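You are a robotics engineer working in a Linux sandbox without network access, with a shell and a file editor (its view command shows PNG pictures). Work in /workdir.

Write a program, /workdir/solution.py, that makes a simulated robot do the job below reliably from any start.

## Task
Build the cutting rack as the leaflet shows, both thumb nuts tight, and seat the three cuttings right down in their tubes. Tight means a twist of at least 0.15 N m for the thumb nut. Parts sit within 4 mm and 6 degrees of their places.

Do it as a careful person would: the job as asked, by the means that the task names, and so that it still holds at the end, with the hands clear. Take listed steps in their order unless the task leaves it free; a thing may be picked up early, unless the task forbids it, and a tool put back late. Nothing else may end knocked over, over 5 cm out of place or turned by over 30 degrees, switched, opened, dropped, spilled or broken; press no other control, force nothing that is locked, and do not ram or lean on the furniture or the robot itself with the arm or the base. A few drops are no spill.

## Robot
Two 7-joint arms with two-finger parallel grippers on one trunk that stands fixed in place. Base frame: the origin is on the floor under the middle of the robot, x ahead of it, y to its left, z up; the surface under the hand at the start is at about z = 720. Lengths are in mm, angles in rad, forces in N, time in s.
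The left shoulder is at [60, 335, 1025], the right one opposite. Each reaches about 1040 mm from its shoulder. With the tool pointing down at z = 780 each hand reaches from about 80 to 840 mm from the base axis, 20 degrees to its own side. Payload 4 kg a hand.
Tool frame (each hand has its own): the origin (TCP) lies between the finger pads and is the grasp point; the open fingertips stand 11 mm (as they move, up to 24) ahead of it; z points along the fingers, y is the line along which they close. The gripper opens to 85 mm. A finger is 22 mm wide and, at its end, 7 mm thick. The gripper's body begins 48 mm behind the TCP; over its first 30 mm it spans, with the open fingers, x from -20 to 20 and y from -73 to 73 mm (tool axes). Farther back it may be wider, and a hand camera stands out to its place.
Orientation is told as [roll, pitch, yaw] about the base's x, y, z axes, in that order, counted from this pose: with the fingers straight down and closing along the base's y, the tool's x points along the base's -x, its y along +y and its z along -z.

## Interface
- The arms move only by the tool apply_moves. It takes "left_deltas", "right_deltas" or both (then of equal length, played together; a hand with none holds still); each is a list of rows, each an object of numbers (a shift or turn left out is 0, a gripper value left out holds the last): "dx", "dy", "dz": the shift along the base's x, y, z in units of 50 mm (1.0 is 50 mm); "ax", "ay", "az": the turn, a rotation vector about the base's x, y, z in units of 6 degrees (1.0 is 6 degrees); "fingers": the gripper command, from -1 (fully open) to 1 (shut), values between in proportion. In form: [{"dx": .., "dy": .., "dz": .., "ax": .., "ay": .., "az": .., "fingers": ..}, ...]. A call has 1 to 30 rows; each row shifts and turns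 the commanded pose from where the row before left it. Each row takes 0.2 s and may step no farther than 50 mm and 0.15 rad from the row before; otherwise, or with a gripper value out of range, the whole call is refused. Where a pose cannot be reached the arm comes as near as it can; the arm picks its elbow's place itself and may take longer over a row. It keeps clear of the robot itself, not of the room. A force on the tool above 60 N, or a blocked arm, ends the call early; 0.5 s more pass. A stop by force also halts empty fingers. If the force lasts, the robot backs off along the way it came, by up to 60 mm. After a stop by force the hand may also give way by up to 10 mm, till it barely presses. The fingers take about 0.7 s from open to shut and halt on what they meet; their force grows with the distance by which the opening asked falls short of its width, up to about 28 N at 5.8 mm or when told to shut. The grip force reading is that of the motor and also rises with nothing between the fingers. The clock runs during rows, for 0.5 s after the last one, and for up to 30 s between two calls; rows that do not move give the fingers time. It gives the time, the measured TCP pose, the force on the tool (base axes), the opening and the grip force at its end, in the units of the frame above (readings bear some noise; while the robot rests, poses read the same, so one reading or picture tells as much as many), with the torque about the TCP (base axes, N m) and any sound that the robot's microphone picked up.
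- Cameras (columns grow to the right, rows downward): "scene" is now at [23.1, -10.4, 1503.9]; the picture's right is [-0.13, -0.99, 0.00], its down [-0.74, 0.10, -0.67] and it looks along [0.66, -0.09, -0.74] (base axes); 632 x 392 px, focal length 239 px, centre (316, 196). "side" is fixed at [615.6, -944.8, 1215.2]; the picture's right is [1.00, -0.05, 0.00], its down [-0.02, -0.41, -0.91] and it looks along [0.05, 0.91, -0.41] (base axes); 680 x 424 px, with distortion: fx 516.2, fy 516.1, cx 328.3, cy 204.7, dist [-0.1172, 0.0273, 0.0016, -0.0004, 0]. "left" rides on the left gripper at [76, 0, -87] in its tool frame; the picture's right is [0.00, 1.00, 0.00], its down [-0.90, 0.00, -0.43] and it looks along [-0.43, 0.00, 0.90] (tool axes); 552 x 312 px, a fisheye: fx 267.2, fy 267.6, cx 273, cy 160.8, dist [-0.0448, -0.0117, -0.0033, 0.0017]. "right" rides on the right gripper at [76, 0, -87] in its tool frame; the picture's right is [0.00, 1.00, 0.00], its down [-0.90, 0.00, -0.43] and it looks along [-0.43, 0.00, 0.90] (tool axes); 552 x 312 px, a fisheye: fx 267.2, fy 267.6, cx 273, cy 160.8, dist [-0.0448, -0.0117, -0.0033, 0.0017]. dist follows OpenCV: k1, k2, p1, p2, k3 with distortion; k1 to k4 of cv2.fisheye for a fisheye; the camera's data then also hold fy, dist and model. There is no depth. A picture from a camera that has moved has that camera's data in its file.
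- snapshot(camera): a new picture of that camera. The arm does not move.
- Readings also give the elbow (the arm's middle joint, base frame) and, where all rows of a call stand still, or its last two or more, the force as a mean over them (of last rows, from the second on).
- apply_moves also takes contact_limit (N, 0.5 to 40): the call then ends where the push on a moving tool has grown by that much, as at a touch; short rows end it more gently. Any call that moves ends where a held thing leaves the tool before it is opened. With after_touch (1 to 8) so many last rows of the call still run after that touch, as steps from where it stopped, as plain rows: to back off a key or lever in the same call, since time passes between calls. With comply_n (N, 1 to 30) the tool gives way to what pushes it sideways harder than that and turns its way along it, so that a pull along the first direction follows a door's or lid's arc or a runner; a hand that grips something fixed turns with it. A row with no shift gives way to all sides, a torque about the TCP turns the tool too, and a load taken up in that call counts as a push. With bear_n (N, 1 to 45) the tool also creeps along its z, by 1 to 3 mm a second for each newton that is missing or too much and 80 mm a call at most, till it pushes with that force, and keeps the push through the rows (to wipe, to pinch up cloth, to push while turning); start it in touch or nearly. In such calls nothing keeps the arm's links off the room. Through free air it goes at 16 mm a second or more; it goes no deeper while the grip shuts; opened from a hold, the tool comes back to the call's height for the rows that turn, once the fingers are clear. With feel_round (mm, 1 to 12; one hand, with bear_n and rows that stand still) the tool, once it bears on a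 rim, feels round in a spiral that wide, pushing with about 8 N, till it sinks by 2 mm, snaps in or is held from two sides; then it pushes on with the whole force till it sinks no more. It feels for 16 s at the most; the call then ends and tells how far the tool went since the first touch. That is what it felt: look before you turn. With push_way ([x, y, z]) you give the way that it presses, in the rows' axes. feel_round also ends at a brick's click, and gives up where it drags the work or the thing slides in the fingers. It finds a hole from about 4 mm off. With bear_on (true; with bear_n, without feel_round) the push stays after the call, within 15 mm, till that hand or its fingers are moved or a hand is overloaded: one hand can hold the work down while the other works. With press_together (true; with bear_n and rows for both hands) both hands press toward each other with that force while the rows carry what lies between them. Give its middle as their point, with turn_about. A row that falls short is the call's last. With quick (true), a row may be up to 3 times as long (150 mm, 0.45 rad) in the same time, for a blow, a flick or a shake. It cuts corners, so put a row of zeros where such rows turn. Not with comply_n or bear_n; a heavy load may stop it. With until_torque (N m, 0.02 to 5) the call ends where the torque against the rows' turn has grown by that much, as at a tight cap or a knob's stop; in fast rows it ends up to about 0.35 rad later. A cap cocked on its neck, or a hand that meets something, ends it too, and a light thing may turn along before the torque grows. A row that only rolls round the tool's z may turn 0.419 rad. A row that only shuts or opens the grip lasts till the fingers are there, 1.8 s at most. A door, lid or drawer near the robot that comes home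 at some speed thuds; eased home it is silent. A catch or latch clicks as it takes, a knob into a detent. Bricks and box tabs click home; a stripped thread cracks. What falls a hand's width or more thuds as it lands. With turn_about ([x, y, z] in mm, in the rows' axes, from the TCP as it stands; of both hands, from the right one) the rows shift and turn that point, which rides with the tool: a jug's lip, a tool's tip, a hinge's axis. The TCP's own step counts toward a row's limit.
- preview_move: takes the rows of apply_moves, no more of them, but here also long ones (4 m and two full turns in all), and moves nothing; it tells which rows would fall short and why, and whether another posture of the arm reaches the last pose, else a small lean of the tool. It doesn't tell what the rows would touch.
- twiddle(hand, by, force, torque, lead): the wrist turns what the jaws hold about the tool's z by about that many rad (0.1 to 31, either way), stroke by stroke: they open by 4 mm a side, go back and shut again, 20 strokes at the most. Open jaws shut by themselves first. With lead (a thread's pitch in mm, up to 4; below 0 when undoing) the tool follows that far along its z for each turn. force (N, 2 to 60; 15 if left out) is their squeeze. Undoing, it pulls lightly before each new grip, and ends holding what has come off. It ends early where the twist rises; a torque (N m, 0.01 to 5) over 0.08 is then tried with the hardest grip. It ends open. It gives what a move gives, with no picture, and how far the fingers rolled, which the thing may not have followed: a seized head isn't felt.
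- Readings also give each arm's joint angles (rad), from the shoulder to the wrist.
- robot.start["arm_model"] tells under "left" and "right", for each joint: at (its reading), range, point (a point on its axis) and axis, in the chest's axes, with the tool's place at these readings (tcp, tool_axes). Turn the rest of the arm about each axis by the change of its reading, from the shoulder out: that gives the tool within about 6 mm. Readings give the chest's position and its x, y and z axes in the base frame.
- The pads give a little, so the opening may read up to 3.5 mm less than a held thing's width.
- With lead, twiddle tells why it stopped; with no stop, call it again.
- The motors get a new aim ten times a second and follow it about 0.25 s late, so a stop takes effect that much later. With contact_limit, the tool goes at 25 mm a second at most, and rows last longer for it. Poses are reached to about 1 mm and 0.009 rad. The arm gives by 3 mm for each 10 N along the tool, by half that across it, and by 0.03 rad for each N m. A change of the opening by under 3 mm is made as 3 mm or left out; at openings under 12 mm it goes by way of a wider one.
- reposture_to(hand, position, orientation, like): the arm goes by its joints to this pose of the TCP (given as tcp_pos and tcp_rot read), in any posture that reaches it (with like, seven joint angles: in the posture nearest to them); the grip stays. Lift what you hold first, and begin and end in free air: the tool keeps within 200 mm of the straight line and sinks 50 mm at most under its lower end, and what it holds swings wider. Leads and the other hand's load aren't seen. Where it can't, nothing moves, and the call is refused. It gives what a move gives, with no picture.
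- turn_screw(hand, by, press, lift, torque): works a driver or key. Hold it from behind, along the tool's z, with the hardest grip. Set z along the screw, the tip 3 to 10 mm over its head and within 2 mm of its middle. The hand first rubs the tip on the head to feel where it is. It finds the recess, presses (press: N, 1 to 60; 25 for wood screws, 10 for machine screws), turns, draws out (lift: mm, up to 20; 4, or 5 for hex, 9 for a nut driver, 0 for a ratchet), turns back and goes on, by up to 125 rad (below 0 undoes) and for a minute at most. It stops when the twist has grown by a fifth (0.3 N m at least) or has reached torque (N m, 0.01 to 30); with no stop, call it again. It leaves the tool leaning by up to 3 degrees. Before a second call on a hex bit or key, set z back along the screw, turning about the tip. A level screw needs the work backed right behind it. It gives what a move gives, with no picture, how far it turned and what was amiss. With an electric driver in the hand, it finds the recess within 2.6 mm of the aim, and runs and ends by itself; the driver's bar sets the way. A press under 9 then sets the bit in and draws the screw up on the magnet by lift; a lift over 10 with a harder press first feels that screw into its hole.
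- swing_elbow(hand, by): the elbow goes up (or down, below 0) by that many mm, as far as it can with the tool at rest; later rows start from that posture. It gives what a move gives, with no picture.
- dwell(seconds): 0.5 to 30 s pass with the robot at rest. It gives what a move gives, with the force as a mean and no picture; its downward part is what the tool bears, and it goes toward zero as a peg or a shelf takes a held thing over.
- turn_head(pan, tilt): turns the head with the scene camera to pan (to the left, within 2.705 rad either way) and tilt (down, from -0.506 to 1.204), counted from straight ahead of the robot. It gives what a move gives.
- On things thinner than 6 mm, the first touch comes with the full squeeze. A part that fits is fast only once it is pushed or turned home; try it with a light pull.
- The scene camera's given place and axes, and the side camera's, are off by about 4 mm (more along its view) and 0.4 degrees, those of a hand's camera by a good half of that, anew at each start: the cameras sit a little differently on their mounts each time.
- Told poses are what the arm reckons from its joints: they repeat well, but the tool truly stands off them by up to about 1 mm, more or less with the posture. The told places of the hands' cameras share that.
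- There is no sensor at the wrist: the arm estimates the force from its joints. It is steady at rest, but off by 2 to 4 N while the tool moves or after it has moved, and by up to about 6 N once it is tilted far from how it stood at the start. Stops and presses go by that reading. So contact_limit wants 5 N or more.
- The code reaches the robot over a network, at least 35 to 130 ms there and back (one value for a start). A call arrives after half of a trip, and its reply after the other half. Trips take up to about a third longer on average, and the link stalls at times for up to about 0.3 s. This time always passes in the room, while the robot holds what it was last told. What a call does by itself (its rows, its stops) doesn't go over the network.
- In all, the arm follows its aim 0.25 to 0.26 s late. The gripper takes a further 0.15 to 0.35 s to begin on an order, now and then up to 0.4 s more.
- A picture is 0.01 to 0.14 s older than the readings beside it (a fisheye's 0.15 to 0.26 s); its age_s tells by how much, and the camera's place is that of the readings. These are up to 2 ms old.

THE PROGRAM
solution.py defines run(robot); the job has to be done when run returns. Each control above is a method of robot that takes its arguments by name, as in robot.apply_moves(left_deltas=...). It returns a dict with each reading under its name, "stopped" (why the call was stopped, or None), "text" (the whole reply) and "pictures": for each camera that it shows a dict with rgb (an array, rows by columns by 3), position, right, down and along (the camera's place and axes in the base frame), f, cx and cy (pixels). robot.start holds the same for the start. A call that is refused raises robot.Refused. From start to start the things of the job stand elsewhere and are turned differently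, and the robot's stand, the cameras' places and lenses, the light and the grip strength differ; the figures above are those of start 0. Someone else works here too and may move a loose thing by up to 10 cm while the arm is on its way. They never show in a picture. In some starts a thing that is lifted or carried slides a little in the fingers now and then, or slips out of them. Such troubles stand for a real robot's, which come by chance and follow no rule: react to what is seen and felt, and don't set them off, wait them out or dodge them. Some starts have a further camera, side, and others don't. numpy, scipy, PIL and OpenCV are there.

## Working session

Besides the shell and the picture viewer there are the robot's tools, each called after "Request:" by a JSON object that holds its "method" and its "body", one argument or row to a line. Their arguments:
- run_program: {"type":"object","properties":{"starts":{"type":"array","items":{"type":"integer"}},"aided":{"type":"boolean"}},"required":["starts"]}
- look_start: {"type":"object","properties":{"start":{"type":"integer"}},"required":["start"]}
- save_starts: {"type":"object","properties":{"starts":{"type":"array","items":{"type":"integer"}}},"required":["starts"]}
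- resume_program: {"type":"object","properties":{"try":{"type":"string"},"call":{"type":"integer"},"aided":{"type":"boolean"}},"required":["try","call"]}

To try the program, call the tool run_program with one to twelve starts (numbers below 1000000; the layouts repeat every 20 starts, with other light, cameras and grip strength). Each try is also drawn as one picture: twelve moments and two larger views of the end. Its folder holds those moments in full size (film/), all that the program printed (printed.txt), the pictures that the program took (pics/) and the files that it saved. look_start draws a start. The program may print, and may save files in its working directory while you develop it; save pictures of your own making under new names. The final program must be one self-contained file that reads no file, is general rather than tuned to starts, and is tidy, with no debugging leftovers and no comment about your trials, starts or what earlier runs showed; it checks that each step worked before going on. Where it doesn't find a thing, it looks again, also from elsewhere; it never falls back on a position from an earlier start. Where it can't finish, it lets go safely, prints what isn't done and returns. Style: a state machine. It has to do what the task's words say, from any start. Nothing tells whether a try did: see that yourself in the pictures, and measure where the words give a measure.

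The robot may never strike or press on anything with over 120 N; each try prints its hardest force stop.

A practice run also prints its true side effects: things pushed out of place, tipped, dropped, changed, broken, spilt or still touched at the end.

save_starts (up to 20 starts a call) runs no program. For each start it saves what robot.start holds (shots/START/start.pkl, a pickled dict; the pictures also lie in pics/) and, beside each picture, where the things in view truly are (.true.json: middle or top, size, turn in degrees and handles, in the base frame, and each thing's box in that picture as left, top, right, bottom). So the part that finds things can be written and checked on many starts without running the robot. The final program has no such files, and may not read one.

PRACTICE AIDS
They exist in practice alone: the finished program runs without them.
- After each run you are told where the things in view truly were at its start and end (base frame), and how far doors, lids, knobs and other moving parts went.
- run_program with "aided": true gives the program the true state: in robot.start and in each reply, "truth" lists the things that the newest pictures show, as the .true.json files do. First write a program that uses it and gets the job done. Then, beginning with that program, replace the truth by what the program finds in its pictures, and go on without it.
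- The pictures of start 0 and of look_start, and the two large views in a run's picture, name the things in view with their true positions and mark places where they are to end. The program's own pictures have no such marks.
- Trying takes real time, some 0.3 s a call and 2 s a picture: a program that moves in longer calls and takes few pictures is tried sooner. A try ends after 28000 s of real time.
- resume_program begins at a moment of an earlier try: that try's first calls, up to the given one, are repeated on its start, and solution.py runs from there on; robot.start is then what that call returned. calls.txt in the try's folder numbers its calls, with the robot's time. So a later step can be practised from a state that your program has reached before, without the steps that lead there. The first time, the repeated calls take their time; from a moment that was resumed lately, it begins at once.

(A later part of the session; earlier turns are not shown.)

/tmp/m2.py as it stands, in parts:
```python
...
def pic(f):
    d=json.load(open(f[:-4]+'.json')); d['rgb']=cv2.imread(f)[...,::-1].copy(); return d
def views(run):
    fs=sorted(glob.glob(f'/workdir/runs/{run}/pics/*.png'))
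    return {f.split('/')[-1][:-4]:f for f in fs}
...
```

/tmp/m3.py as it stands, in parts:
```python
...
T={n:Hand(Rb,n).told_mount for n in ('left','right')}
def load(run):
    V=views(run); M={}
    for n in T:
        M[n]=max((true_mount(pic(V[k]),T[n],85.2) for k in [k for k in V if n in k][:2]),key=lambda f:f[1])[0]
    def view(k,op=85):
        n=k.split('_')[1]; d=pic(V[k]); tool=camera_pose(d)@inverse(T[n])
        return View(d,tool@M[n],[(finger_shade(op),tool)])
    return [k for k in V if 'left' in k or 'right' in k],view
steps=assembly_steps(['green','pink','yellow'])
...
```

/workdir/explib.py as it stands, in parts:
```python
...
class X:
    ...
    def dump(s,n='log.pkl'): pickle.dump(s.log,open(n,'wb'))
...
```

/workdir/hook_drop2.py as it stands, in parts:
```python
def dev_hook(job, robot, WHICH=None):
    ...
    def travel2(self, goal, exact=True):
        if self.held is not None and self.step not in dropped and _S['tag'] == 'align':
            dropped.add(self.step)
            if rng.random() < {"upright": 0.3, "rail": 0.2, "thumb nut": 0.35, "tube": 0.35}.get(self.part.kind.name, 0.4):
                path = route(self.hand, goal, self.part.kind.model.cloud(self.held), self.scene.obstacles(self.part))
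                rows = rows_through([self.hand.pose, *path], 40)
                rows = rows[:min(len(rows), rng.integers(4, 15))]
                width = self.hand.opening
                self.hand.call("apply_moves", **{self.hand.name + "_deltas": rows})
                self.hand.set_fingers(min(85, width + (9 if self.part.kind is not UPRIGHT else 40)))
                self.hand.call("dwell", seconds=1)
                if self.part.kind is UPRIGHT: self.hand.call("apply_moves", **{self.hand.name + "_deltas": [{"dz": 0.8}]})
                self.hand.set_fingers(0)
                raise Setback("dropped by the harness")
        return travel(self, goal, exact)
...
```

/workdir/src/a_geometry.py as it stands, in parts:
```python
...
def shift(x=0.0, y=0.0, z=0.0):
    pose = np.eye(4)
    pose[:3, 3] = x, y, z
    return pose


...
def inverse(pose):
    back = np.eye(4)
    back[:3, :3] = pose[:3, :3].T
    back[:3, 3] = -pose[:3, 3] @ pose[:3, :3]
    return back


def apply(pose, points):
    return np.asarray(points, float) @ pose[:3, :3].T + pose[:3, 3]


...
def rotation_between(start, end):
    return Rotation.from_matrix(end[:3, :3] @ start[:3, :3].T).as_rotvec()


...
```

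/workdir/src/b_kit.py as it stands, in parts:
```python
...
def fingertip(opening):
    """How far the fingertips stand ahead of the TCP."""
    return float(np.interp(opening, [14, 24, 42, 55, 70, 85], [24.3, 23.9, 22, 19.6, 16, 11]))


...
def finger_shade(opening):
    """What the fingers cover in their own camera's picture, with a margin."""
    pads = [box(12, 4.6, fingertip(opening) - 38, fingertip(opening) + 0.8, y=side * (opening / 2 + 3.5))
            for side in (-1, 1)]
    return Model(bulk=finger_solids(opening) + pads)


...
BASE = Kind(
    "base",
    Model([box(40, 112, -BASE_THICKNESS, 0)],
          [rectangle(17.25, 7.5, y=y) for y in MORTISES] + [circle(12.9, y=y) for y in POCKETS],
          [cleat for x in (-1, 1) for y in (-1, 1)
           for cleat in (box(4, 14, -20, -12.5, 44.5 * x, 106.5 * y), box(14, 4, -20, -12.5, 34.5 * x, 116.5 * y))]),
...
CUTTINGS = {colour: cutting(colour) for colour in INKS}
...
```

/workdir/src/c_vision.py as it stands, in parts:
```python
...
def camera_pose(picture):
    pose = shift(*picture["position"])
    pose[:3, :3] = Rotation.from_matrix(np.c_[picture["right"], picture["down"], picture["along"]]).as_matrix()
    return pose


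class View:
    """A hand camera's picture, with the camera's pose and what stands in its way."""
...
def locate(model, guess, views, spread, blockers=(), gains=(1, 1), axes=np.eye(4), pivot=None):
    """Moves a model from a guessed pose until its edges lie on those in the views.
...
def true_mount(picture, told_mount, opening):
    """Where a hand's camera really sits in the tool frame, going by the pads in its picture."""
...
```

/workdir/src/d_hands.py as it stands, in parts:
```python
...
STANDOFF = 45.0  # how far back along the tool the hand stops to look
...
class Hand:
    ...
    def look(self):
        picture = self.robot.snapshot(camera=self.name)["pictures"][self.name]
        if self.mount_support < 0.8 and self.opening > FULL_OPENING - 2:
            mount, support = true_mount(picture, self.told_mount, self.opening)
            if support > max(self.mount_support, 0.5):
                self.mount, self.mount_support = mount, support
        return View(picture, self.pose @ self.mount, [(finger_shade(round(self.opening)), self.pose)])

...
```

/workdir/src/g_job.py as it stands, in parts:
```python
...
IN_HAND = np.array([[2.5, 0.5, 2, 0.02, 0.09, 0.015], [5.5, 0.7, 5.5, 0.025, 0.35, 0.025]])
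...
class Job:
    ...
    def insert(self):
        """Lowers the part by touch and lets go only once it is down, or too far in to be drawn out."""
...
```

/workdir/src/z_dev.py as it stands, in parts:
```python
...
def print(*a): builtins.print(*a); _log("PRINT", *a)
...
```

View /workdir/v/s213b.png

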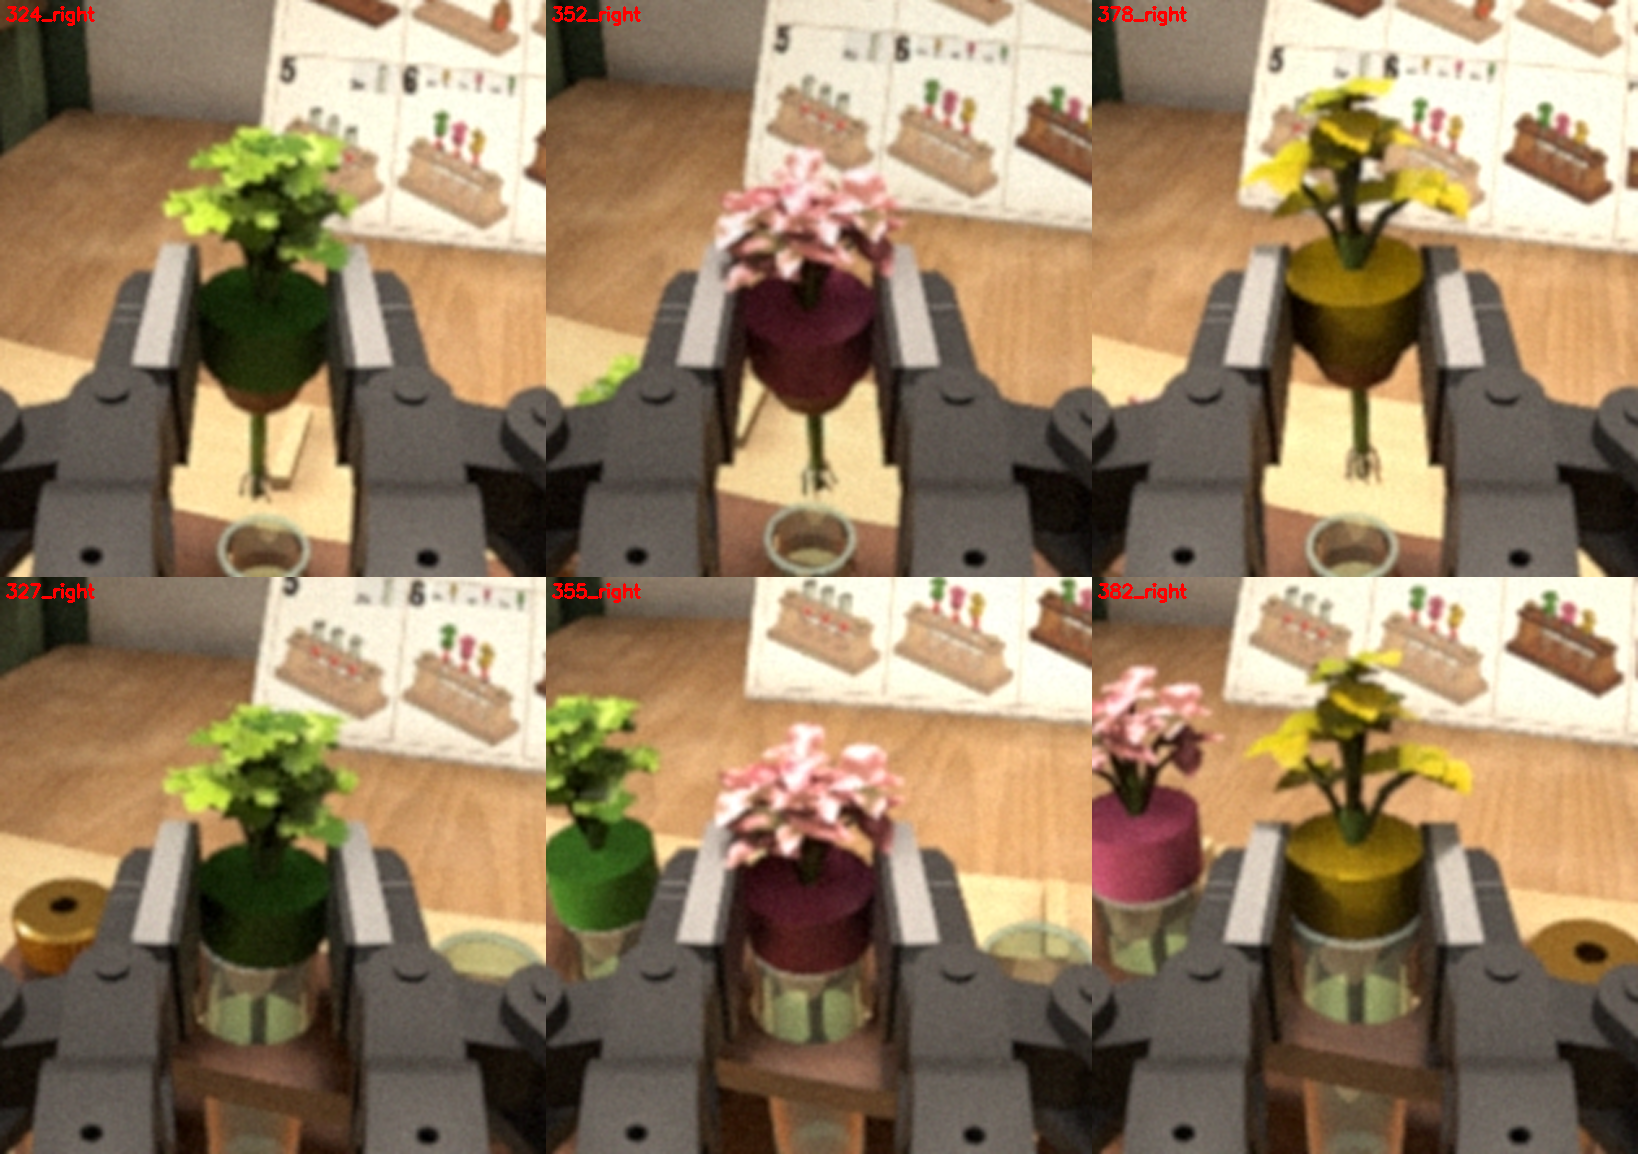

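```bash
cd /workdir; cat > /tmp/m5.py <<'E'
import sys; sys.path.insert(0,'/tmp'); sys.path.insert(0,'/workdir')
from m3 import *
import re,os
np.set_printoptions(suppress=True)
for run in sys.argv[1:]:
    V=views(run); ks=[k for k in V if ('left' in k or 'right' in k) and not k.startswith('000')]
    calls=[l.split() for l in open(f'/workdir/runs/{run}/calls.txt')]
    snaps=[i for i,c in enumerate(calls) if c[3]=='snapshot']
    assert len(snaps)==len(ks),(len(snaps),len(ks))
    out=run[-3:]
    P=[camera_pose(pic(V[k]))@inverse(T[k.split('_')[1]]) for k in ks]
    for j in range(1,len(ks)):
        a,b=P[j-1],P[j]
        pa,pb=apply(a,17*Z),apply(b,17*Z)
        if abs(a[2,2])<0.15 and abs(b[2,2])<0.15 and pa[2]>900 and 835<pb[2]<875 and abs(pb[0]-718)<15:
            dur=[round(float(calls[i][1])-float(calls[i-1][1]),1) for i in range(snaps[j-1]+1,snaps[j]) if calls[i][3]=='apply_moves']
            y=min((-29,-75,-121),key=lambda y:abs(y-pb[1]))
            out+=f' | {ks[j-1][:3]} {(pb-[718,y,852]).round(1)} {dur[1:]}'
    print(out.replace('  ',' ').replace('  ',' '),flush=True)
E
python3 /tmp/m5.py $(cd runs; ls -d 049_* 046_*)
```

```text
200 | 349 [ 1. -0.1 2. ] [4.9] | 377 [2.1 0.2 0.4] [5.0] | 402 [ 0.8 -0. -0.8] [5.0]
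201 | 341 [ 0.4 0.3 -0.6] [5.2] | 369 [-0.6 0.3 0.2] [5.2] | 398 [ 0.3 -0.1 -1.3] [5.0]
202 | 457 [ 2.1 -0.2 0.5] [5.0] | 485 [ 1.5 -0.5 -0.1] [5.3] | 595 [-4.6 3.4 -1.7] [4.8, 6.5]
203 | 308 [0.1 0.1 0.7] [4.9] | 336 [ 0.5 -0.4 -0.1] [5.1] | 364 [ 2. -0.3 -8.2] [4.9]
204 | 341 [ 0.5 -0.3 1.3] [4.9] | 369 [1.5 1.1 1.1] [4.9] | 395 [ 0.3 0.4 -2.3] [5.0]
205 | 311 [ 0.8 -0.2 1. ] [5.0] | 341 [ 0.8 -0.3 0.1] [5.0] | 367 [-0.1 -1.5 -1.1] [5.2]
206 | 327 [-0.4 0.3 0.2] [4.9] | 355 [ 0.1 1.1 -0.5] [5.0] | 384 [-0.5 0.1 -8.5] [5.0, 3.2]
207 | 349 [2.4 1. 1.6] [5.0] | 377 [2.3 1.1 0.3] [5.2] | 405 [ 1.8 0.1 -7.4] [5.2]
208 | 416 [1.6 0.4 2. ] [5.3] | 444 [-0.4 -0.3 0.9] [5.0] | 473 [-0.4 -3.4 -4.7] [4.8, 8.5]
209 | 368 [1.1 1.4 0.4] [4.9] | 396 [ 1.8 3. -1.1] [5.2] | 425 [ 1.2 2.3 -5.8] [5.1]
210 | 316 [-0.3 -0. 0.1] [5.0] | 344 [-0.6 0.3 0.2] [4.9] | 373 [ 0.5 1.3 -0.9] [4.9, 16.8, 1.3]
211 | 294 [0.4 1.1 0.8] [5.0] | 322 [1.4 1.2 1.1] [5.2] | 348 [ 0.2 0.2 -3.3] [5.0]
212 | 486 [0.7 0.1 0.5] [4.9] | 513 [-1.2 0.7 -0.2] [5.1] | 539 [-1. -1. -1.4] [5.1]
213 | 324 [-0.5 -1.4 -0.4] [5.0] | 352 [ 0.1 -0.5 0.4] [5.2] | 378 [ 6.9 2.1 -6.9] [5.0, 16.8]
214 | 347 [0.7 0.1 0.9] [5.2] | 375 [ 0.9 -0.8 -0. ] [5.2] | 400 [ 3.7 0.7 -4.1] [5.3, 17.1]
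215 | 296 [-0.7 0.2 1.4] [5.0, 3.9] | 325 [0.3 0. 0.7] [5.3] | 354 [ 0.2 -0.1 -2.6] [5.2]
216 | 341 [ 0. -0.9 2. ] [5.0] | 369 [-0.2 -0.4 0.4] [5.0] | 394 [-0.6 -0.7 -0.9] [5.2]
217 | 317 [0.9 0.8 0.7] [5.1] | 345 [0.9 1. 0.4] [5.1] | 390 [ 1.9 -0.1 -0.5] [5.0]
218 | 470 [2.5 0.2 1.2] [5.0] | 498 [2.4 1.3 1.5] [5.2] | 524 [ 1.3 1.6 -6.3] [5.1, 3.9]
219 | 315 [-0.4 1.3 0.4] [5.0] | 342 [0.3 0.9 0.3] [4.9] | 371 [-1.7 0.8 -4.1] [5.1]
220 | 336 [0.4 1.7 1.2] [5.2] | 363 [ 1.5 0.7 -0.1] [5.0] | 392 [ 0.8 0.4 -2.4] [5.2]
221 | 396 [ 2.2 -0.4 1. ] [5.0] | 423 [ 2.5 -0.4 1.6] [5.0] | 449 [ 1.9 -0.3 -0.7] [5.1]
222 | 319 [-0.3 1.5 -0.6] [5.2] | 347 [-0.1 1.2 0.5] [5.1] | 373 [-0.5 1.9 -1.3] [5.2]
223 | 361 [ 2.4 -1.8 2.1] [4.6, 5.1] | 390 [ 2.7 -0.4 0.8] [5.3] | 416 [ 1. -2.6 -0.6] [5.1, 5.0]
```

```bash
cd /workdir; sed -n 1,354p src/c_vision.py
```

```text
# -------------------------------------------------------------------- vision

WORK_AREA = lattice((270, 570, 0), (3, 3, 1)) + [750, -50, TABLE_HEIGHT]
NOISE = np.random.default_rng(0).standard_normal((2000, 6))


def colour_mix(gains):
    """From red, green and blue to brightness and two colour differences."""
    mix = np.array([[0.3, 1.5, 0.5], [0.5, -1.5, 0.5], [0.2, 0.0, -1.0]])
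    return (mix * [gains[0], gains[1], 1.0]).astype(np.float32)


def edge_strength(contrast):
    return contrast ** 2 / (contrast ** 2 + 0.1 ** 2)


def camera_pose(picture):
    pose = shift(*picture["position"])
    pose[:3, :3] = Rotation.from_matrix(np.c_[picture["right"], picture["down"], picture["along"]]).as_matrix()
    return pose


class View:
    """A hand camera's picture, with the camera's pose and what stands in its way."""

    def __init__(self, picture, pose, blockers=()):
        self.rgb = np.asarray(picture["rgb"])
        self.pose, self.eye = pose, pose[:3, 3]
        self.focal = np.array([picture["f"], picture["fy"]])
        self.centre = np.array([picture["cx"], picture["cy"]])
        self.bulge = [*picture["dist"][::-1], 1.0]
        self.blockers = list(blockers)
        self.light = cv2.GaussianBlur((self.rgb.astype(np.float32) / 255) ** 2.2 + 0.008, (0, 0), 0.6)
        rows, columns = np.nonzero(cv2.blur(self.rgb.max(2), (5, 5)) > 25)
        lit = np.zeros(self.rgb.shape[:2], np.uint8)
        cv2.fillConvexPoly(lit, cv2.convexHull(np.c_[columns, rows].astype(np.int32)), 1)
        self.usable = ndimage.binary_erosion(lit, iterations=5).astype(np.float32)
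        self.edge_maps, self.colours = {}, {}

    def project(self, points):
        local = (points - self.eye) @ self.pose[:3, :3]
        off_axis = np.maximum(np.hypot(local[..., 0], local[..., 1]), 1e-9)
        angle = np.arctan2(off_axis, local[..., 2])
        bent = angle * np.polyval(self.bulge, np.minimum(angle, 1.3) ** 2)
        return self.centre + self.focal * local[..., :2] * (bent / off_axis)[..., None]

    def jacobian(self, points):
        """Pixels per mm along the base's axes, as points x 2 x 3."""
        steps = self.project(points[:, None] + 0.1 * np.eye(3)) - self.project(points)[:, None]
        return steps.transpose(0, 2, 1) / 0.1

    @staticmethod
    def read(image, pixels):
        """The image's values at the pixels, zero outside it."""
        flat = pixels.reshape(-1, 2).astype(np.float32)
        grid = np.pad(flat, ((0, 512 - len(flat) % 512), (0, 0))).reshape(-1, 512, 2)
        values = cv2.remap(image, grid, None, cv2.INTER_LINEAR).reshape(-1, *image.shape[2:])
        return values[:len(flat)].reshape(pixels.shape[:-1] + image.shape[2:])

    def sees(self, points, blockers=()):
        seen = self.read(self.usable, self.project(points)) > 0.99
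        for model, pose in [*self.blockers, *blockers]:
            if seen.any():
                back = inverse(pose)
                seen[seen] = ~model.hides(apply(back, self.eye), apply(back, points[seen]), -0.5)
        return seen

    def edge_map(self, gains):
        """Per pixel, (a, b, c): an edge with normal angle t scores (a + b cos 2t + c sin 2t) squared."""
        if gains not in self.edge_maps:
            channels = np.log(cv2.GaussianBlur(self.light, (0, 0), 0.7)) @ colour_mix(gains)
            down, right = np.gradient(channels, axis=(0, 1))
            xx, xy, yy = (right * right).sum(2), (right * down).sum(2), (down * down).sum(2)
            energy = xx + yy + 1e-9
            scale = np.sqrt(edge_strength(np.sqrt(energy))) * self.usable / (2 * energy)
            self.edge_maps[gains] = np.dstack([energy, xx - yy, 2 * xy]) * scale[..., None]
        return self.edge_maps[gains]

    def classify(self, board, blockers=()):
        """Works out how likely each pixel shows each colour.

        Points on the pale board are the reference: its hue is taken where it is not overexposed.
        """
        log = np.log(self.light)
        samples = self.read(log, self.project(board[self.sees(board + Z, blockers)]))
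        if len(samples) < 30:
            samples = log.reshape(-1, 3)
        mid_tones = samples[np.argsort(np.abs(samples[:, 0] + 0.5))[:len(samples) // 8]]
        log = log - np.median(mid_tones - mid_tones[:, 2:], 0) - np.percentile(samples[:, 2], 85)
        feature = np.dstack([log[..., 0] - log[..., 1], log[..., 2] - log[..., 1], log[..., 1]])
        density = {name: np.exp(-0.5 * (((feature - np.float32(mean)) / np.float32(deviation)) ** 2).sum(2))
                   / np.float32(np.prod(deviation)) for name, (mean, deviation) in COLOURS.items()}
        scale = self.usable / (sum(density.values()) + 0.3)
        self.colours = {name: image * scale for name, image in density.items()}


class Edges:
    """The edges of a model at a pose, as they should appear in a view."""

    def __init__(self, model, pose, view, blockers=()):
        index = model.edges_seen_from(apply(inverse(pose), view.eye))
        self.index = index = index[view.sees(apply(pose, model.points[index]), blockers)]
        self.view = view
        self.points = apply(pose, model.points[index])
        self.pixels = view.project(self.points)
        self.jacobian = view.jacobian(self.points)
        along = np.einsum("nij,nj->ni", self.jacobian, model.tangents[index] @ pose[:3, :3].T)
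        self.along = unit(along)
        self.across = self.along[:, ::-1] * [1, -1]
        self.weights = np.minimum(norm(along) * model.lengths[index], 5.0)

    def motion(self, basis, pivot):
        """Pixels per shift along and per turn about the basis's axes, as points x 2 x 6."""
        turning = np.cross((self.points - pivot)[:, None], self.jacobian)
        return np.concatenate([self.jacobian @ basis, turning @ basis], 2)

    def confirmed(self, changes, basis, pivot, gains):
        """For each small change of the pose, the length of the edges that the picture confirms."""
        some = slice(None, None, 1 + len(self.points) // 120)
        moved = np.tensordot(changes, self.motion(basis, pivot)[some], (1, 2))
        nx, ny = self.across[some].T
        values = self.view.read(self.view.edge_map(gains), self.pixels[some] + moved)
        response = values[..., 0] + values[..., 1] * (nx * nx - ny * ny) + values[..., 2] * 2 * nx * ny
        return response ** 2 @ self.weights[some] * some.step

    def steps_near(self, reach, gains):
        """Offsets across each edge at which the picture has a step, and their strengths."""
        offsets = np.arange(-reach - 1, reach + 1.01, 0.5)
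        lines = self.pixels[:, None] + offsets[:, None] * self.across[:, None]
        profile = 1e-4 + sum(View.read(self.view.light, lines + side * self.along[:, None]) for side in (-1.2, 0, 1.2))
        profile /= profile.mean(1, keepdims=True)
        slope = norm((profile[:, 2:] - profile[:, :-2]) @ colour_mix(gains))
        before, here, after = slope[:, :-2], slope[:, 1:-1], slope[:, 2:]
        peak = (here > before) & (here >= after)
        between = 0.25 * (before - after) / np.minimum(before - 2 * here + after, -1e-9)
        strength = edge_strength(here / profile[:, 2:-2].mean(2))
        return offsets[2:-2] + np.where(peak, between, 0), np.where(peak, strength, 0)


def locate(model, guess, views, spread, blockers=(), gains=(1, 1), axes=np.eye(4), pivot=None):
    """Moves a model from a guessed pose until its edges lie on those in the views.

    spread holds the standard deviations of the guess: shifts along the given
    axes, then turns about them through the pivot. Returns the pose and its
    support, the share of the model's visible edges that were found there.
    """
    pivot = apply(guess, model.centre) if pivot is None else pivot
    basis, spread = axes[:3, :3], np.array(spread, float)

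    def changed(change):
        return shift(*basis @ change[:3]) @ turn(basis @ change[3:], pivot) @ guess

    sights = [Edges(model, guess, view, blockers) for view in views]
    length = sum(edges.weights.sum() for edges in sights)
    if length < 15:
        return guess, 0.0
    trials = NOISE * spread * 1.3
    for narrowing in (0.3, 0.1, 0):
        score = sum(edges.confirmed(trials, basis, pivot, gains) for edges in sights) / length
        best = trials[np.argsort(0.008 * ((trials / spread) ** 2).sum(1) - score)[:20]]
        trials = np.repeat(best, 30, 0) + NOISE[:600] * spread * narrowing
    change, prior = best[0], np.diag(1 / spread ** 2)
    for blur in (1.6, 1.0, 0.7):
        sights = [Edges(model, changed(change), view, blockers) for view in views]
        rows = np.concatenate([np.einsum("ni,nij->nj", edges.across, edges.motion(basis, pivot + basis @ change[:3]))
                               for edges in sights])
        steps = [edges.steps_near(np.ceil(2.5 * blur), gains) for edges in sights]
        offsets, strengths = map(np.concatenate, zip(*steps))
        weights = np.concatenate([edges.weights for edges in sights])
        step = np.zeros(6)
        for _ in range(8):
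            match = strengths * np.exp(-0.5 * ((offsets - (rows @ step)[:, None]) / blur) ** 2)
            total = match.sum(1)
            aim = (match * offsets).sum(1) / np.maximum(total, 1e-9)
            trust = weights / 6 * total / (total + 0.3) / blur ** 2
            step = np.linalg.solve(rows.T @ (rows * trust[:, None]) + prior, rows.T @ (trust * aim) - prior @ change)
        change = change + step
    found = (strengths * np.exp(-0.5 * (offsets - (rows @ step)[:, None]) ** 2)).max(1)
    return changed(change), float(weights @ found / max(weights.sum(), 40))


def true_mount(picture, told_mount, opening):
    """Where a hand's camera really sits in the tool frame, going by the pads in its picture."""
    view, pads = View(picture, told_mount), pad_marks(opening)
    starts = [shift(*step) for step in lattice((4, 4, 0), (4, 4, 1)) @ told_mount[:3, :3].T]
    fits = [locate(pads, start, [view], [3] * 3 + [0.0035] * 3, pivot=view.eye) for start in starts]
    pose, support = max(fits, key=lambda fit: fit[1])
    return inverse(pose) @ told_mount, support


def colour_share(kind, poses, views, maps, blockers):
    """For each pose, the share of the part's visible body that has its colours."""
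    points = apply_each(poses, kind.inside)
    total, count = 0.0, 0.0
    for view, image in zip(views, maps):
        seen = view.sees(points.reshape(-1, 3), blockers).reshape(points.shape[:2])
        total = total + (view.read(image, view.project(points)) * seen).sum(1)
        count = count + seen.sum(1)
    return total / np.maximum(count, 0.6 * len(kind.inside))


def unclaimed_colours(kind, view, known):
    """Per pixel, how likely it shows a part of this kind, not a known one or the base of the same wood."""
    image = sum(view.colours[name] for name in kind.colours)
    for model, pose in known:
        if model is kind.model or model is BASE.model and kind.colours == BASE.colours:
            corners = apply(pose, model.corners)[:, None] + 4 * np.r_[np.eye(3), -np.eye(3)]
            outline = cv2.convexHull(view.project(corners).reshape(-1, 2).astype(np.int32))
            image = image * cv2.fillConvexPoly(np.ones_like(image), outline, 0.4 * (model is BASE.model))
    return image


def terrain(obstacles, level=np.inf):
    """A map of the heights, one pixel per mm, of the table and of all that reaches down to a level."""
    heights = np.full((1600, 1200), TABLE_HEIGHT, np.float32)
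    bodies = [apply(pose, solid.corners) for model, pose in obstacles for solid in model.solids]
    for corners in sorted(bodies, key=lambda corners: corners[:, 2].max()):
        if corners[:, 2].min() < level:
            outline = cv2.convexHull(np.round(corners[:, :2] + [0, 800]).astype(np.int32))
            cv2.fillConvexPoly(heights, outline, corners[:, 2].max())
    return heights


def height_above(heights, points):
    """How far the lowest of some points is above a map of heights."""
    return (points[..., 2] - View.read(heights, points[..., :2] + [0, 800])).min(-1)


def settle(kind, guess, views, maps, blockers):
    """Leans and shifts a guessed pose until the part rests low on what is under it and lies on its colours."""
    centre = kind.model.centre
    heights = ndimage.minimum_filter(terrain(blockers, apply(guess, centre)[2] + 15), 3)
    spread = np.r_[5, 5, 5, np.minimum(12 * kind.swings, 0.25)]
    trials = NOISE[:400] * spread
    for narrowing in (0.5, 0.3, 0.2, 0.1, 0):
        changes = np.tile(np.eye(4), (len(trials), 1, 1))
        changes[:, :3, :3], changes[:, :3, 3] = Rotation.from_rotvec(trials[:, 3:]).as_matrix(), trials[:, :3]
        poses = guess @ shift(*centre) @ changes @ shift(*-centre)
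        poses[:, 2, 3] -= height_above(heights, apply_each(poses, kind.skin))
        score = (colour_share(kind, poses, views, maps, blockers) - 0.01 * (poses[:, 2] @ [*centre, 1])
                 - 0.002 * ((trials / spread) ** 2).sum(1))
        best = np.argsort(-score)[:10]
        trials = np.repeat(trials[best], 15, 0) + NOISE[:150] * spread * narrowing
    return poses[best[0]]


def seed_poses(kind, rest, floor, views, maps, blockers):
    """The places and headings at which a part in this rest covers more of its colours than lie round it."""
    centre = apply(rest, kind.model.centre)
    places = floor + centre[2] * Z
    colours = [view.read(cv2.GaussianBlur(image, (0, 0), 2), view.project(places)) for view, image in zip(views, maps)]
    places = places[np.max(colours, 0) > 0.25]
    if not len(places):
        return
    sights = [view.sees(places, blockers) for view in views]
    sizes = [int(4 * kind.model.radius * view.focal[0] / norm(places - view.eye).min()) for view in views]
    contrasts = [image - 0.7 * cv2.blur(image, (size, size)) for image, size in zip(maps, sizes)]
    upright = abs(rest[2, 2]) > 0.99
    turns = 1 if upright and kind.round else int(np.clip(kind.model.radius / 2, 12, 36)) * (1 if upright else 2)
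    for angle in np.arange(turns) * (np.pi if upright else 2 * np.pi) / turns - np.pi / 2:
        pose = turn(angle * Z) @ shift(*-centre) @ rest
        points = places[:, None] + apply(pose, kind.inside[:24])
        share = sum(view.read(image, view.project(points)).mean(1) * seen
                    for view, image, seen in zip(views, contrasts, sights)) / (np.sum(sights, 0) + 0.3)
        for _ in range(max(6, 40 // turns)):
            best = share.argmax()
            yield share[best], shift(*places[best]) @ pose
            share[norm(places - places[best]) < 10] = 0


def search(kind, views, rests, floor, blockers=(), guesses=(), leaning=False):
    """The likeliest poses of a part over any of the floor's points, as (score, pose), best first.

    rests are poses on a floor at height zero; a leaning part may be well off them.
    """
    maps = [unclaimed_colours(kind, view, blockers) for view in views]
    seeds = [(1.0, -1, guess) for guess in guesses]
    for k, rest in enumerate(rests):
        seeds += [(share, k, pose) for share, pose in seed_poses(kind, rest, floor, views, maps, blockers)]
    tried, fits = [], []
    for share, k, seed in sorted(seeds, key=lambda seed: -seed[0]):
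        centre = apply(seed, kind.model.centre)
        alike = sum(k == other and norm(centre - place) < max(kind.model.radius / 2, 25) for other, place in tried)
        if share < 0.1 or alike >= (4 if leaning else 7) or len(tried) >= 30:
            continue
        tried.append((k, centre))
        starts = [(seed, (4, 4, 1, 0.02, 0.02, 0.07), np.eye(4))]
        if leaning:
            leaned = settle(kind, seed, views, maps, blockers)
            starts.append((leaned, np.r_[2, 2, 2, 2 * kind.swings], leaned))
        for start, spread, axes in starts:
            pose, support = locate(kind.model, start, views, spread, blockers, kind.gains, axes)
            fits.append((support * np.sqrt(colour_share(kind, pose[None], views, maps, blockers)[0]), pose))
    distinct = []
    for score, pose in sorted(fits, key=lambda fit: -fit[0]):
        if all(kind.model.distance(apply(inverse(other) @ pose, kind.inside)).min() > 0 for _, other in distinct):
            distinct.append((score, pose))
    return distinct


def mouth_gleam(pose, view, blockers):
    """How clearly a view shows the pale ring of a tube's mouth where a pose has it."""
    rings = apply(pose, MOUTH + lattice((1.5, 1.5, 4), (1.5, 1.5, 0.8))[:, None])
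    pixels = view.project(rings)
    across = unit(np.roll(pixels, 1, 1) - np.roll(pixels, -1, 1))[..., ::-1] * [1, -1]
    across *= max(2.0, 2.0 * view.focal[0] / norm(view.eye - rings.mean((0, 1))))
    seen = view.sees(apply(pose, MOUTH), blockers)
    inner, ring, outer = (view.read(np.log(view.light[..., 2]), pixels + side * across)[:, seen] for side in (-1, 0, 1))
    return max(0, np.clip(ring - np.maximum(inner, outer), -0.15, 0.3).sum(1).max() / max(seen.sum(), 20))


def shows_collar(colour, pose, views):
    """Whether some view shows a collar's colour where a cutting's pose has it."""
    points, hue = apply(pose, COLLAR), np.array(COLOURS[colour][0][:2])
    for view in views:
        seen = view.sees(points)
        if seen.any():
            red, green, blue = np.median(np.log(view.read(view.light, view.project(points[seen]))), 0)
            if hue @ (red - green, blue - green) > 0.55 * hue @ hue:
                return True
    return False


def colours_on_leaflet(view):
    """The cuttings' colours from left to right in the leaflet's view from above, or None."""
    log = np.log(view.light)
    paper = (log.min(2) > np.log(0.4) + np.percentile(log.min(2), 99)) & (log[..., 2] - log[..., 0] > -0.7)
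    sheets, count = ndimage.label(ndimage.binary_closing(paper, iterations=1))
    if not count:
        return None
    sheet = sheets == 1 + np.bincount(sheets.ravel())[1:].argmax()
    log = log - np.median(log[sheet], 0)
    figures, count = ndimage.label(ndimage.binary_opening(ndimage.binary_fill_holes(sheet) & ~sheet))
    for label in range(1, count + 1):
        rows, columns = np.nonzero(figures == label)
        if len(rows) < 200:
            continue
        middle, size, angle = cv2.minAreaRect(np.c_[columns, rows].astype(np.float32))
        angle = np.radians(angle + 90 * (size[1] > size[0]))
        if len(rows) < 0.85 * size[0] * size[1] or not 1.9 < max(size) / min(size) < 4:
            continue
        along = np.array([np.cos(angle), np.sin(angle)])
        along *= np.sign(along @ (Y @ view.pose[:3, :2]))
        order = []
        for y in POCKETS:
            spot = norm(np.c_[columns, rows] - middle - along * max(size) * y / 224) < 0.06 * max(size)
            pixels = log[rows[spot], columns[spot]]
            red, green, blue = pixels[pixels.sum(1) >= np.median(pixels.sum(1))].mean(0)
            order.append(min(INKS, key=lambda ink: norm(np.subtract(INKS[ink], (red - green, blue - green)))))
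        if set(order) == set(INKS):
            return order
    return None
```

```bash
cd /workdir; cat > /tmp/m6.py <<'E'
import sys; sys.path.insert(0,'/tmp'); sys.path.insert(0,'/workdir')
from m3 import *
import pickle
np.set_printoptions(suppress=True)
def cases(run):
    V=views(run); ks=[k for k in V if ('left' in k or 'right' in k) and not k.startswith('000')]
    M={}
    for n in T:
        M[n]=max((true_mount(pic(V[k]),T[n],85.2) for k in [k for k in ks if n in k][:3]),key=lambda f:f[1])[0]
    P=[camera_pose(pic(V[k]))@inverse(T[k.split('_')[1]]) for k in ks]
    out=[]
    for j in range(1,len(ks)):
        a,b=P[j-1],P[j]
        pa,pb=apply(a,17*Z),apply(b,17*Z)
        if abs(a[2,2])<0.15 and abs(b[2,2])<0.15 and pa[2]>900 and 835<pb[2]<875 and abs(pb[0]-718)<15:
            i=j-1
            while apply(P[i],17*Z)[2]>850: i-=1
            y=min((-29,-75,-121),key=lambda y:abs(y-pb[1]))
            n=ks[j].split('_')[1]
            out.append(dict(run=run,y=y,keys=(ks[i],ks[i+1],ks[j],ks[j+1]),tools=(P[i],P[i+1],b,P[j+1]),files=[V[k] for k in (ks[i],ks[i+1],ks[j],ks[j+1])],mount=M[n]))
    return out
if __name__=='__main__':
    from multiprocessing import Pool
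    with Pool(6) as p: C=sum(p.map(cases,sys.argv[1:]),[])
    pickle.dump(C,open('/tmp/cases.pkl','wb')); print(len(C))
E
nproc; OMP_NUM_THREADS=1 python3 /tmp/m6.py $(cd runs; ls -d 049_* 046_*)
cat > /tmp/m7.py <<'E'
import sys; sys.path.insert(0,'/tmp'); sys.path.insert(0,'/workdir')
from m3 import *
import pickle
np.set_printoptions(suppress=True)
C=pickle.load(open('/tmp/cases.pkl','rb'))
col={-29:'green',-75:'pink',-121:'yellow'}
def vw(c,i,op=25): return View(pic(c['files'][i]),c['tools'][i]@c['mount'],[(finger_shade(op),c['tools'][i])])
def nominal(c):
    t=c['tools'][0]@shift(z=STANDOFF)
    p=apply(t,(fingertip(25)-6.5)*Z)-13*Z
    return inverse(t)@shift(*p)
def rack(c):
    b=shift(718,-75,752); return [(s.kind.model,b@shift(*s.seat)) for s in steps[:8]]+[(BASE.model,b)]
if __name__=='__main__':
  for c in C:
    if col[c['y']]!=sys.argv[1]: continue
    kind=CUTTINGS[col[c['y']]]; h=nominal(c); out=c['run'][-3:]
    for i in (1,2):
        tool=c['tools'][i]; v=vw(c,i)
        for sp in IN_HAND:
            p,s=locate(kind.model,tool@h,[v],sp,rack(c),kind.gains,axes=tool,pivot=apply(tool,15*Z))
            d=(inverse(tool)@p)[:3,3]-h[:3,3]
            out+=f' | up{d[0]:5.1f} fw{d[2]:5.1f} r{rotation_between(h,inverse(tool)@p)[1]:5.2f} s{s:.2f}'
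    t=c['tools'][2]; e=apply(t@h,0*Z)-[718,c['y'],839]
    print(out,'|| end',e.round(1),flush=True)
E
python3 /tmp/m7.py yellow; python3 /tmp/m7.py green
```

```text
2
72
200 | up  3.8 fw  1.2 r-0.02 s0.82 | up  4.0 fw  1.0 r-0.02 s0.83 | up  3.7 fw  0.8 r-0.04 s0.87 | up -2.7 fw  6.1 r-0.15 s0.71 || end [ 1.4  0.5 -0.8]
201 | up  3.9 fw  0.6 r-0.04 s0.81 | up  4.0 fw  0.5 r-0.04 s0.81 | up  3.5 fw  1.0 r-0.04 s0.87 | up  3.6 fw  1.0 r-0.04 s0.87 || end [ 1.2  0.5 -1.3]
202 | up  3.1 fw  1.8 r-0.15 s0.84 | up  2.6 fw  2.3 r-0.16 s0.85 | up  3.0 fw  2.1 r-0.15 s0.82 | up  2.3 fw  2.8 r-0.16 s0.84 || end [-2.2  3.6 -1.5]
203 | up  8.9 fw  0.3 r-0.09 s0.81 | up  9.3 fw -0.2 r-0.08 s0.82 | up -2.3 fw -1.2 r-0.03 s0.76 | up  8.4 fw  1.3 r-0.08 s0.89 || end [ 3.4  0.2 -8.2]
204 | up  3.9 fw  1.4 r-0.02 s0.82 | up  4.0 fw  1.3 r-0.02 s0.83 | up  3.6 fw  2.0 r-0.01 s0.87 | up  3.5 fw  2.2 r-0.01 s0.90 || end [ 0.8  0.9 -2.3]
205 | up  3.6 fw  1.4 r-0.02 s0.84 | up  3.6 fw  1.4 r-0.02 s0.84 | up  3.3 fw  1.6 r-0.03 s0.92 | up  3.2 fw  1.7 r-0.03 s0.92 || end [ 0.6 -1.  -1. ]
206 | up  9.6 fw  1.2 r-0.07 s0.85 | up 10.1 fw  0.6 r-0.06 s0.85 | up  9.1 fw  2.0 r-0.06 s0.85 | up  9.3 fw  1.7 r-0.06 s0.83 || end [ 0.9  0.3 -8.4]
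207 | up  7.5 fw -0.1 r-0.06 s0.79 | up  7.8 fw -0.5 r-0.06 s0.80 | up -2.3 fw -1.9 r 0.03 s0.64 | up -3.7 fw -1.1 r-0.00 s0.78 || end [ 2.7  1.  -7.3]
208 | up  6.1 fw  0.5 r-0.09 s0.81 | up  6.3 fw  0.3 r-0.09 s0.82 | up  5.2 fw  2.1 r-0.07 s0.89 | up  5.2 fw  2.2 r-0.08 s0.90 || end [ 1.1 -2.7 -4.6]
209 | up  6.3 fw  0.6 r-0.05 s0.81 | up  6.7 fw  0.1 r-0.05 s0.82 | up  5.5 fw  1.4 r-0.06 s0.90 | up  5.7 fw  1.3 r-0.06 s0.90 || end [ 2.1  2.9 -5.8]
210 | up  5.1 fw -0.2 r-0.06 s0.78 | up  5.4 fw -0.5 r-0.05 s0.77 | up  4.7 fw  0.6 r-0.05 s0.66 | up  4.9 fw  0.3 r-0.05 s0.70 || end [ 1.4  2.  -0.9]
211 | up  4.6 fw  0.5 r-0.03 s0.83 | up  5.0 fw  0.1 r-0.03 s0.83 | up  4.1 fw  1.1 r-0.03 s0.92 | up  4.1 fw  1.1 r-0.03 s0.93 || end [ 1.   0.2 -3.3]
212 | up  3.9 fw  1.1 r-0.02 s0.80 | up  4.2 fw  0.9 r-0.02 s0.81 | up  3.6 fw  1.4 r-0.02 s0.91 | up  3.6 fw  1.4 r-0.02 s0.91 || end [-0.4 -0.5 -1.4]
213 | up  7.5 fw  1.4 r-0.01 s0.74 | up  8.0 fw  0.8 r-0.01 s0.74 | up -2.5 fw -0.4 r 0.04 s0.88 | up  7.9 fw  1.3 r-0.03 s0.87 || end [ 7.2  1.9 -6.9]
214 | up  4.8 fw -0.3 r-0.03 s0.82 | up  5.2 fw -0.8 r-0.03 s0.82 | up -4.7 fw -2.2 r 0.04 s0.89 | up -5.4 fw -1.8 r 0.03 s0.90 || end [ 4.6  1.1 -4. ]
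215 | up  3.9 fw  0.8 r-0.04 s0.83 | up  4.0 fw  0.7 r-0.04 s0.83 | up  3.5 fw  1.4 r-0.04 s0.91 | up  3.4 fw  1.5 r-0.04 s0.91 || end [ 0.9  0.5 -2.5]
216 | up  4.0 fw  0.9 r-0.03 s0.80 | up  4.3 fw  0.6 r-0.03 s0.79 | up  3.4 fw  1.5 r-0.03 s0.88 | up  3.4 fw  1.6 r-0.03 s0.88 || end [ 0.1 -0.3 -0.9]
217 | up  3.5 fw  1.1 r-0.04 s0.83 | up  3.8 fw  0.8 r-0.04 s0.83 | up  3.3 fw  1.1 r-0.04 s0.88 | up -4.9 fw  0.0 r 0.11 s0.84 || end [ 2.6  0.6 -0.5]
218 | up  7.2 fw  1.1 r 0.01 s0.74 | up  7.7 fw  0.6 r 0.01 s0.74 | up  7.0 fw  1.7 r 0.02 s0.89 | up  7.0 fw  1.7 r 0.01 s0.87 || end [ 1.8  1.6 -6.3]
219 | up  3.9 fw  1.5 r-0.05 s0.79 | up  3.9 fw  1.5 r-0.05 s0.80 | up  3.7 fw  1.8 r-0.05 s0.83 | up  3.3 fw  2.4 r-0.04 s0.85 || end [-0.8  1.6 -4. ]
220 | up  3.6 fw  1.3 r-0.03 s0.79 | up  3.6 fw  1.3 r-0.04 s0.80 | up  3.2 fw  1.9 r-0.03 s0.90 | up  2.9 fw  2.2 r-0.04 s0.90 || end [ 1.6  1.  -2.3]
221 | up  3.6 fw  1.2 r-0.01 s0.85 | up  3.6 fw  1.1 r-0.01 s0.85 | up  3.6 fw  1.2 r-0.01 s0.91 | up  3.6 fw  1.2 r-0.01 s0.91 || end [ 2.5  0.1 -0.6]
222 | up  4.3 fw  2.0 r-0.02 s0.79 | up  4.2 fw  2.0 r-0.02 s0.79 | up  4.2 fw  1.7 r-0.03 s0.88 | up  4.2 fw  1.8 r-0.03 s0.89 || end [ 0.1  2.2 -1.3]
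223 | up  3.8 fw  1.2 r-0.04 s0.85 | up  3.9 fw  1.1 r-0.03 s0.84 | up  3.8 fw  1.0 r-0.04 s0.90 | up  3.9 fw  0.9 r-0.04 s0.90 || end [ 1.9 -2.  -0.6]
200 | up -0.2 fw -0.2 r-0.00 s0.81 | up -0.7 fw  0.3 r-0.01 s0.82 | up -1.0 fw  0.8 r-0.00 s0.81 | up -1.7 fw  1.5 r-0.01 s0.83 || end [ 1.6 -0.4  2. ]
201 | up  1.3 fw  0.4 r 0.02 s0.82 | up  1.3 fw  0.4 r 0.02 s0.82 | up  0.9 fw  0.7 r 0.01 s0.88 | up  0.8 fw  0.8 r 0.01 s0.88 || end [ 0.6  0.2 -0.6]
202 | up -0.1 fw  0.3 r-0.01 s0.82 | up -0.2 fw  0.5 r-0.01 s0.82 | up -0.0 fw  0.3 r-0.01 s0.81 | up -0.2 fw  0.4 r-0.01 s0.82 || end [ 2.6 -0.4  0.5]
203 | up  0.9 fw  1.2 r 0.01 s0.79 | up  0.4 fw  1.7 r 0.00 s0.79 | up  0.6 fw  1.6 r 0.01 s0.83 | up -0.1 fw  2.4 r 0.00 s0.83 || end [ 0.5 -0.1  0.7]
204 | up  0.6 fw  1.1 r 0.01 s0.81 | up  0.2 fw  1.5 r 0.00 s0.81 | up  0.1 fw  1.7 r 0.00 s0.82 | up -0.7 fw  2.5 r-0.00 s0.82 || end [ 0.8 -0.3  1.3]
205 | up  0.5 fw  0.3 r-0.03 s0.81 | up  0.4 fw  0.3 r-0.03 s0.81 | up -0.0 fw  0.8 r-0.03 s0.86 | up -0.5 fw  1.3 r-0.03 s0.87 || end [ 1.6 -0.2  1. ]
206 | up  0.8 fw  0.3 r-0.01 s0.80 | up  0.9 fw  0.2 r-0.01 s0.79 | up  0.3 fw  1.1 r-0.01 s0.87 | up -0.1 fw  1.6 r-0.01 s0.89 || end [0.1 0.2 0.2]
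207 | up  0.2 fw  0.1 r 0.00 s0.78 | up -0.0 fw  0.3 r 0.00 s0.78 | up -0.2 fw  0.7 r-0.00 s0.76 | up -0.6 fw  1.1 r-0.00 s0.78 || end [2.7 0.8 1.6]
208 | up -0.6 fw -0.5 r-0.00 s0.79 | up -0.4 fw -0.7 r-0.00 s0.81 | up -0.9 fw  0.1 r 0.01 s0.81 | up -1.2 fw  0.4 r 0.00 s0.83 || end [ 2.1 -0.   2. ]
209 | up  0.9 fw  0.4 r-0.00 s0.79 | up  1.0 fw  0.3 r-0.00 s0.78 | up  0.2 fw  1.2 r-0.00 s0.84 | up -0.4 fw  1.8 r-0.01 s0.84 || end [1.5 1.2 0.4]
210 | up  0.4 fw  0.3 r-0.02 s0.77 | up  0.1 fw  0.6 r-0.02 s0.78 | up -0.2 fw  1.3 r-0.01 s0.77 | up -0.7 fw  1.9 r-0.01 s0.78 || end [ 0.4 -0.1  0.1]
211 | up  0.5 fw  0.1 r-0.02 s0.81 | up  0.7 fw -0.1 r-0.02 s0.81 | up  0.4 fw  0.5 r-0.01 s0.82 | up  0.0 fw  0.8 r-0.01 s0.83 || end [1.1 0.8 0.8]
212 | up  0.4 fw  0.4 r 0.00 s0.81 | up  0.5 fw  0.4 r 0.00 s0.82 | up  0.1 fw  0.7 r-0.01 s0.83 | up -0.4 fw  1.2 r-0.01 s0.85 || end [ 1.1 -0.2  0.5]
213 | up  0.5 fw  1.3 r-0.02 s0.75 | up  0.2 fw  1.7 r-0.02 s0.76 | up  0.4 fw  1.7 r-0.02 s0.78 | up -0.3 fw  2.4 r-0.03 s0.80 || end [ 0.2 -1.5 -0.4]
214 | up  0.1 fw  0.5 r-0.00 s0.86 | up  0.3 fw  0.3 r 0.00 s0.87 | up -0.0 fw  0.7 r-0.00 s0.88 | up -0.5 fw  1.2 r-0.01 s0.89 || end [ 1.2 -0.1  0.9]
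215 | up  0.4 fw  0.3 r 0.00 s0.80 | up  0.4 fw  0.3 r 0.00 s0.80 | up  0.2 fw  0.7 r 0.00 s0.83 | up -0.3 fw  1.2 r 0.00 s0.84 || end [-0.2 -0.   1.4]
216 | up  0.2 fw  0.4 r 0.00 s0.81 | up  0.2 fw  0.4 r 0.00 s0.82 | up  0.3 fw  0.2 r 0.00 s0.83 | up -0.3 fw  0.9 r-0.00 s0.85 || end [ 0.4 -1.3  2. ]
217 | up  0.1 fw  0.1 r 0.00 s0.81 | up  0.1 fw  0.1 r 0.00 s0.81 | up  0.0 fw  0.3 r 0.00 s0.81 | up -0.2 fw  0.5 r-0.00 s0.82 || end [1.3 0.5 0.7]
218 | up  0.2 fw  0.1 r 0.01 s0.77 | up  0.3 fw  0.1 r 0.01 s0.77 | up -0.1 fw  0.6 r 0.00 s0.82 | up -0.4 fw  0.9 r-0.00 s0.82 || end [2.8 0.1 1.2]
219 | up  0.1 fw  0.7 r-0.01 s0.78 | up  0.1 fw  0.7 r-0.01 s0.79 | up -0.1 fw  1.1 r-0.01 s0.78 | up -1.1 fw  2.1 r-0.02 s0.79 || end [0.2 0.9 0.4]
220 | up  0.1 fw  1.3 r 0.00 s0.73 | up -0.7 fw  2.0 r-0.00 s0.74 | up  0.1 fw  1.4 r-0.00 s0.75 | up  2.3 fw -3.2 r-0.08 s0.68 || end [0.9 1.6 1.2]
221 | up  1.1 fw  0.3 r-0.00 s0.83 | up  1.1 fw  0.4 r-0.00 s0.84 | up  0.7 fw  0.8 r-0.00 s0.89 | up  0.4 fw  1.2 r-0.01 s0.89 || end [ 2.7 -0.4  1. ]
222 | up  0.8 fw  0.6 r-0.00 s0.78 | up  0.6 fw  0.8 r-0.01 s0.81 | up  0.7 fw  0.8 r-0.01 s0.78 | up  3.1 fw -4.2 r-0.08 s0.73 || end [-0.1  0.8 -0.6]
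223 | up -0.1 fw  0.0 r-0.00 s0.79 | up  0.0 fw -0.0 r-0.01 s0.81 | up -0.1 fw  0.1 r-0.02 s0.82 | up  0.8 fw -0.8 r-0.01 s0.83 || end [ 3.  -2.1  2.1]
```

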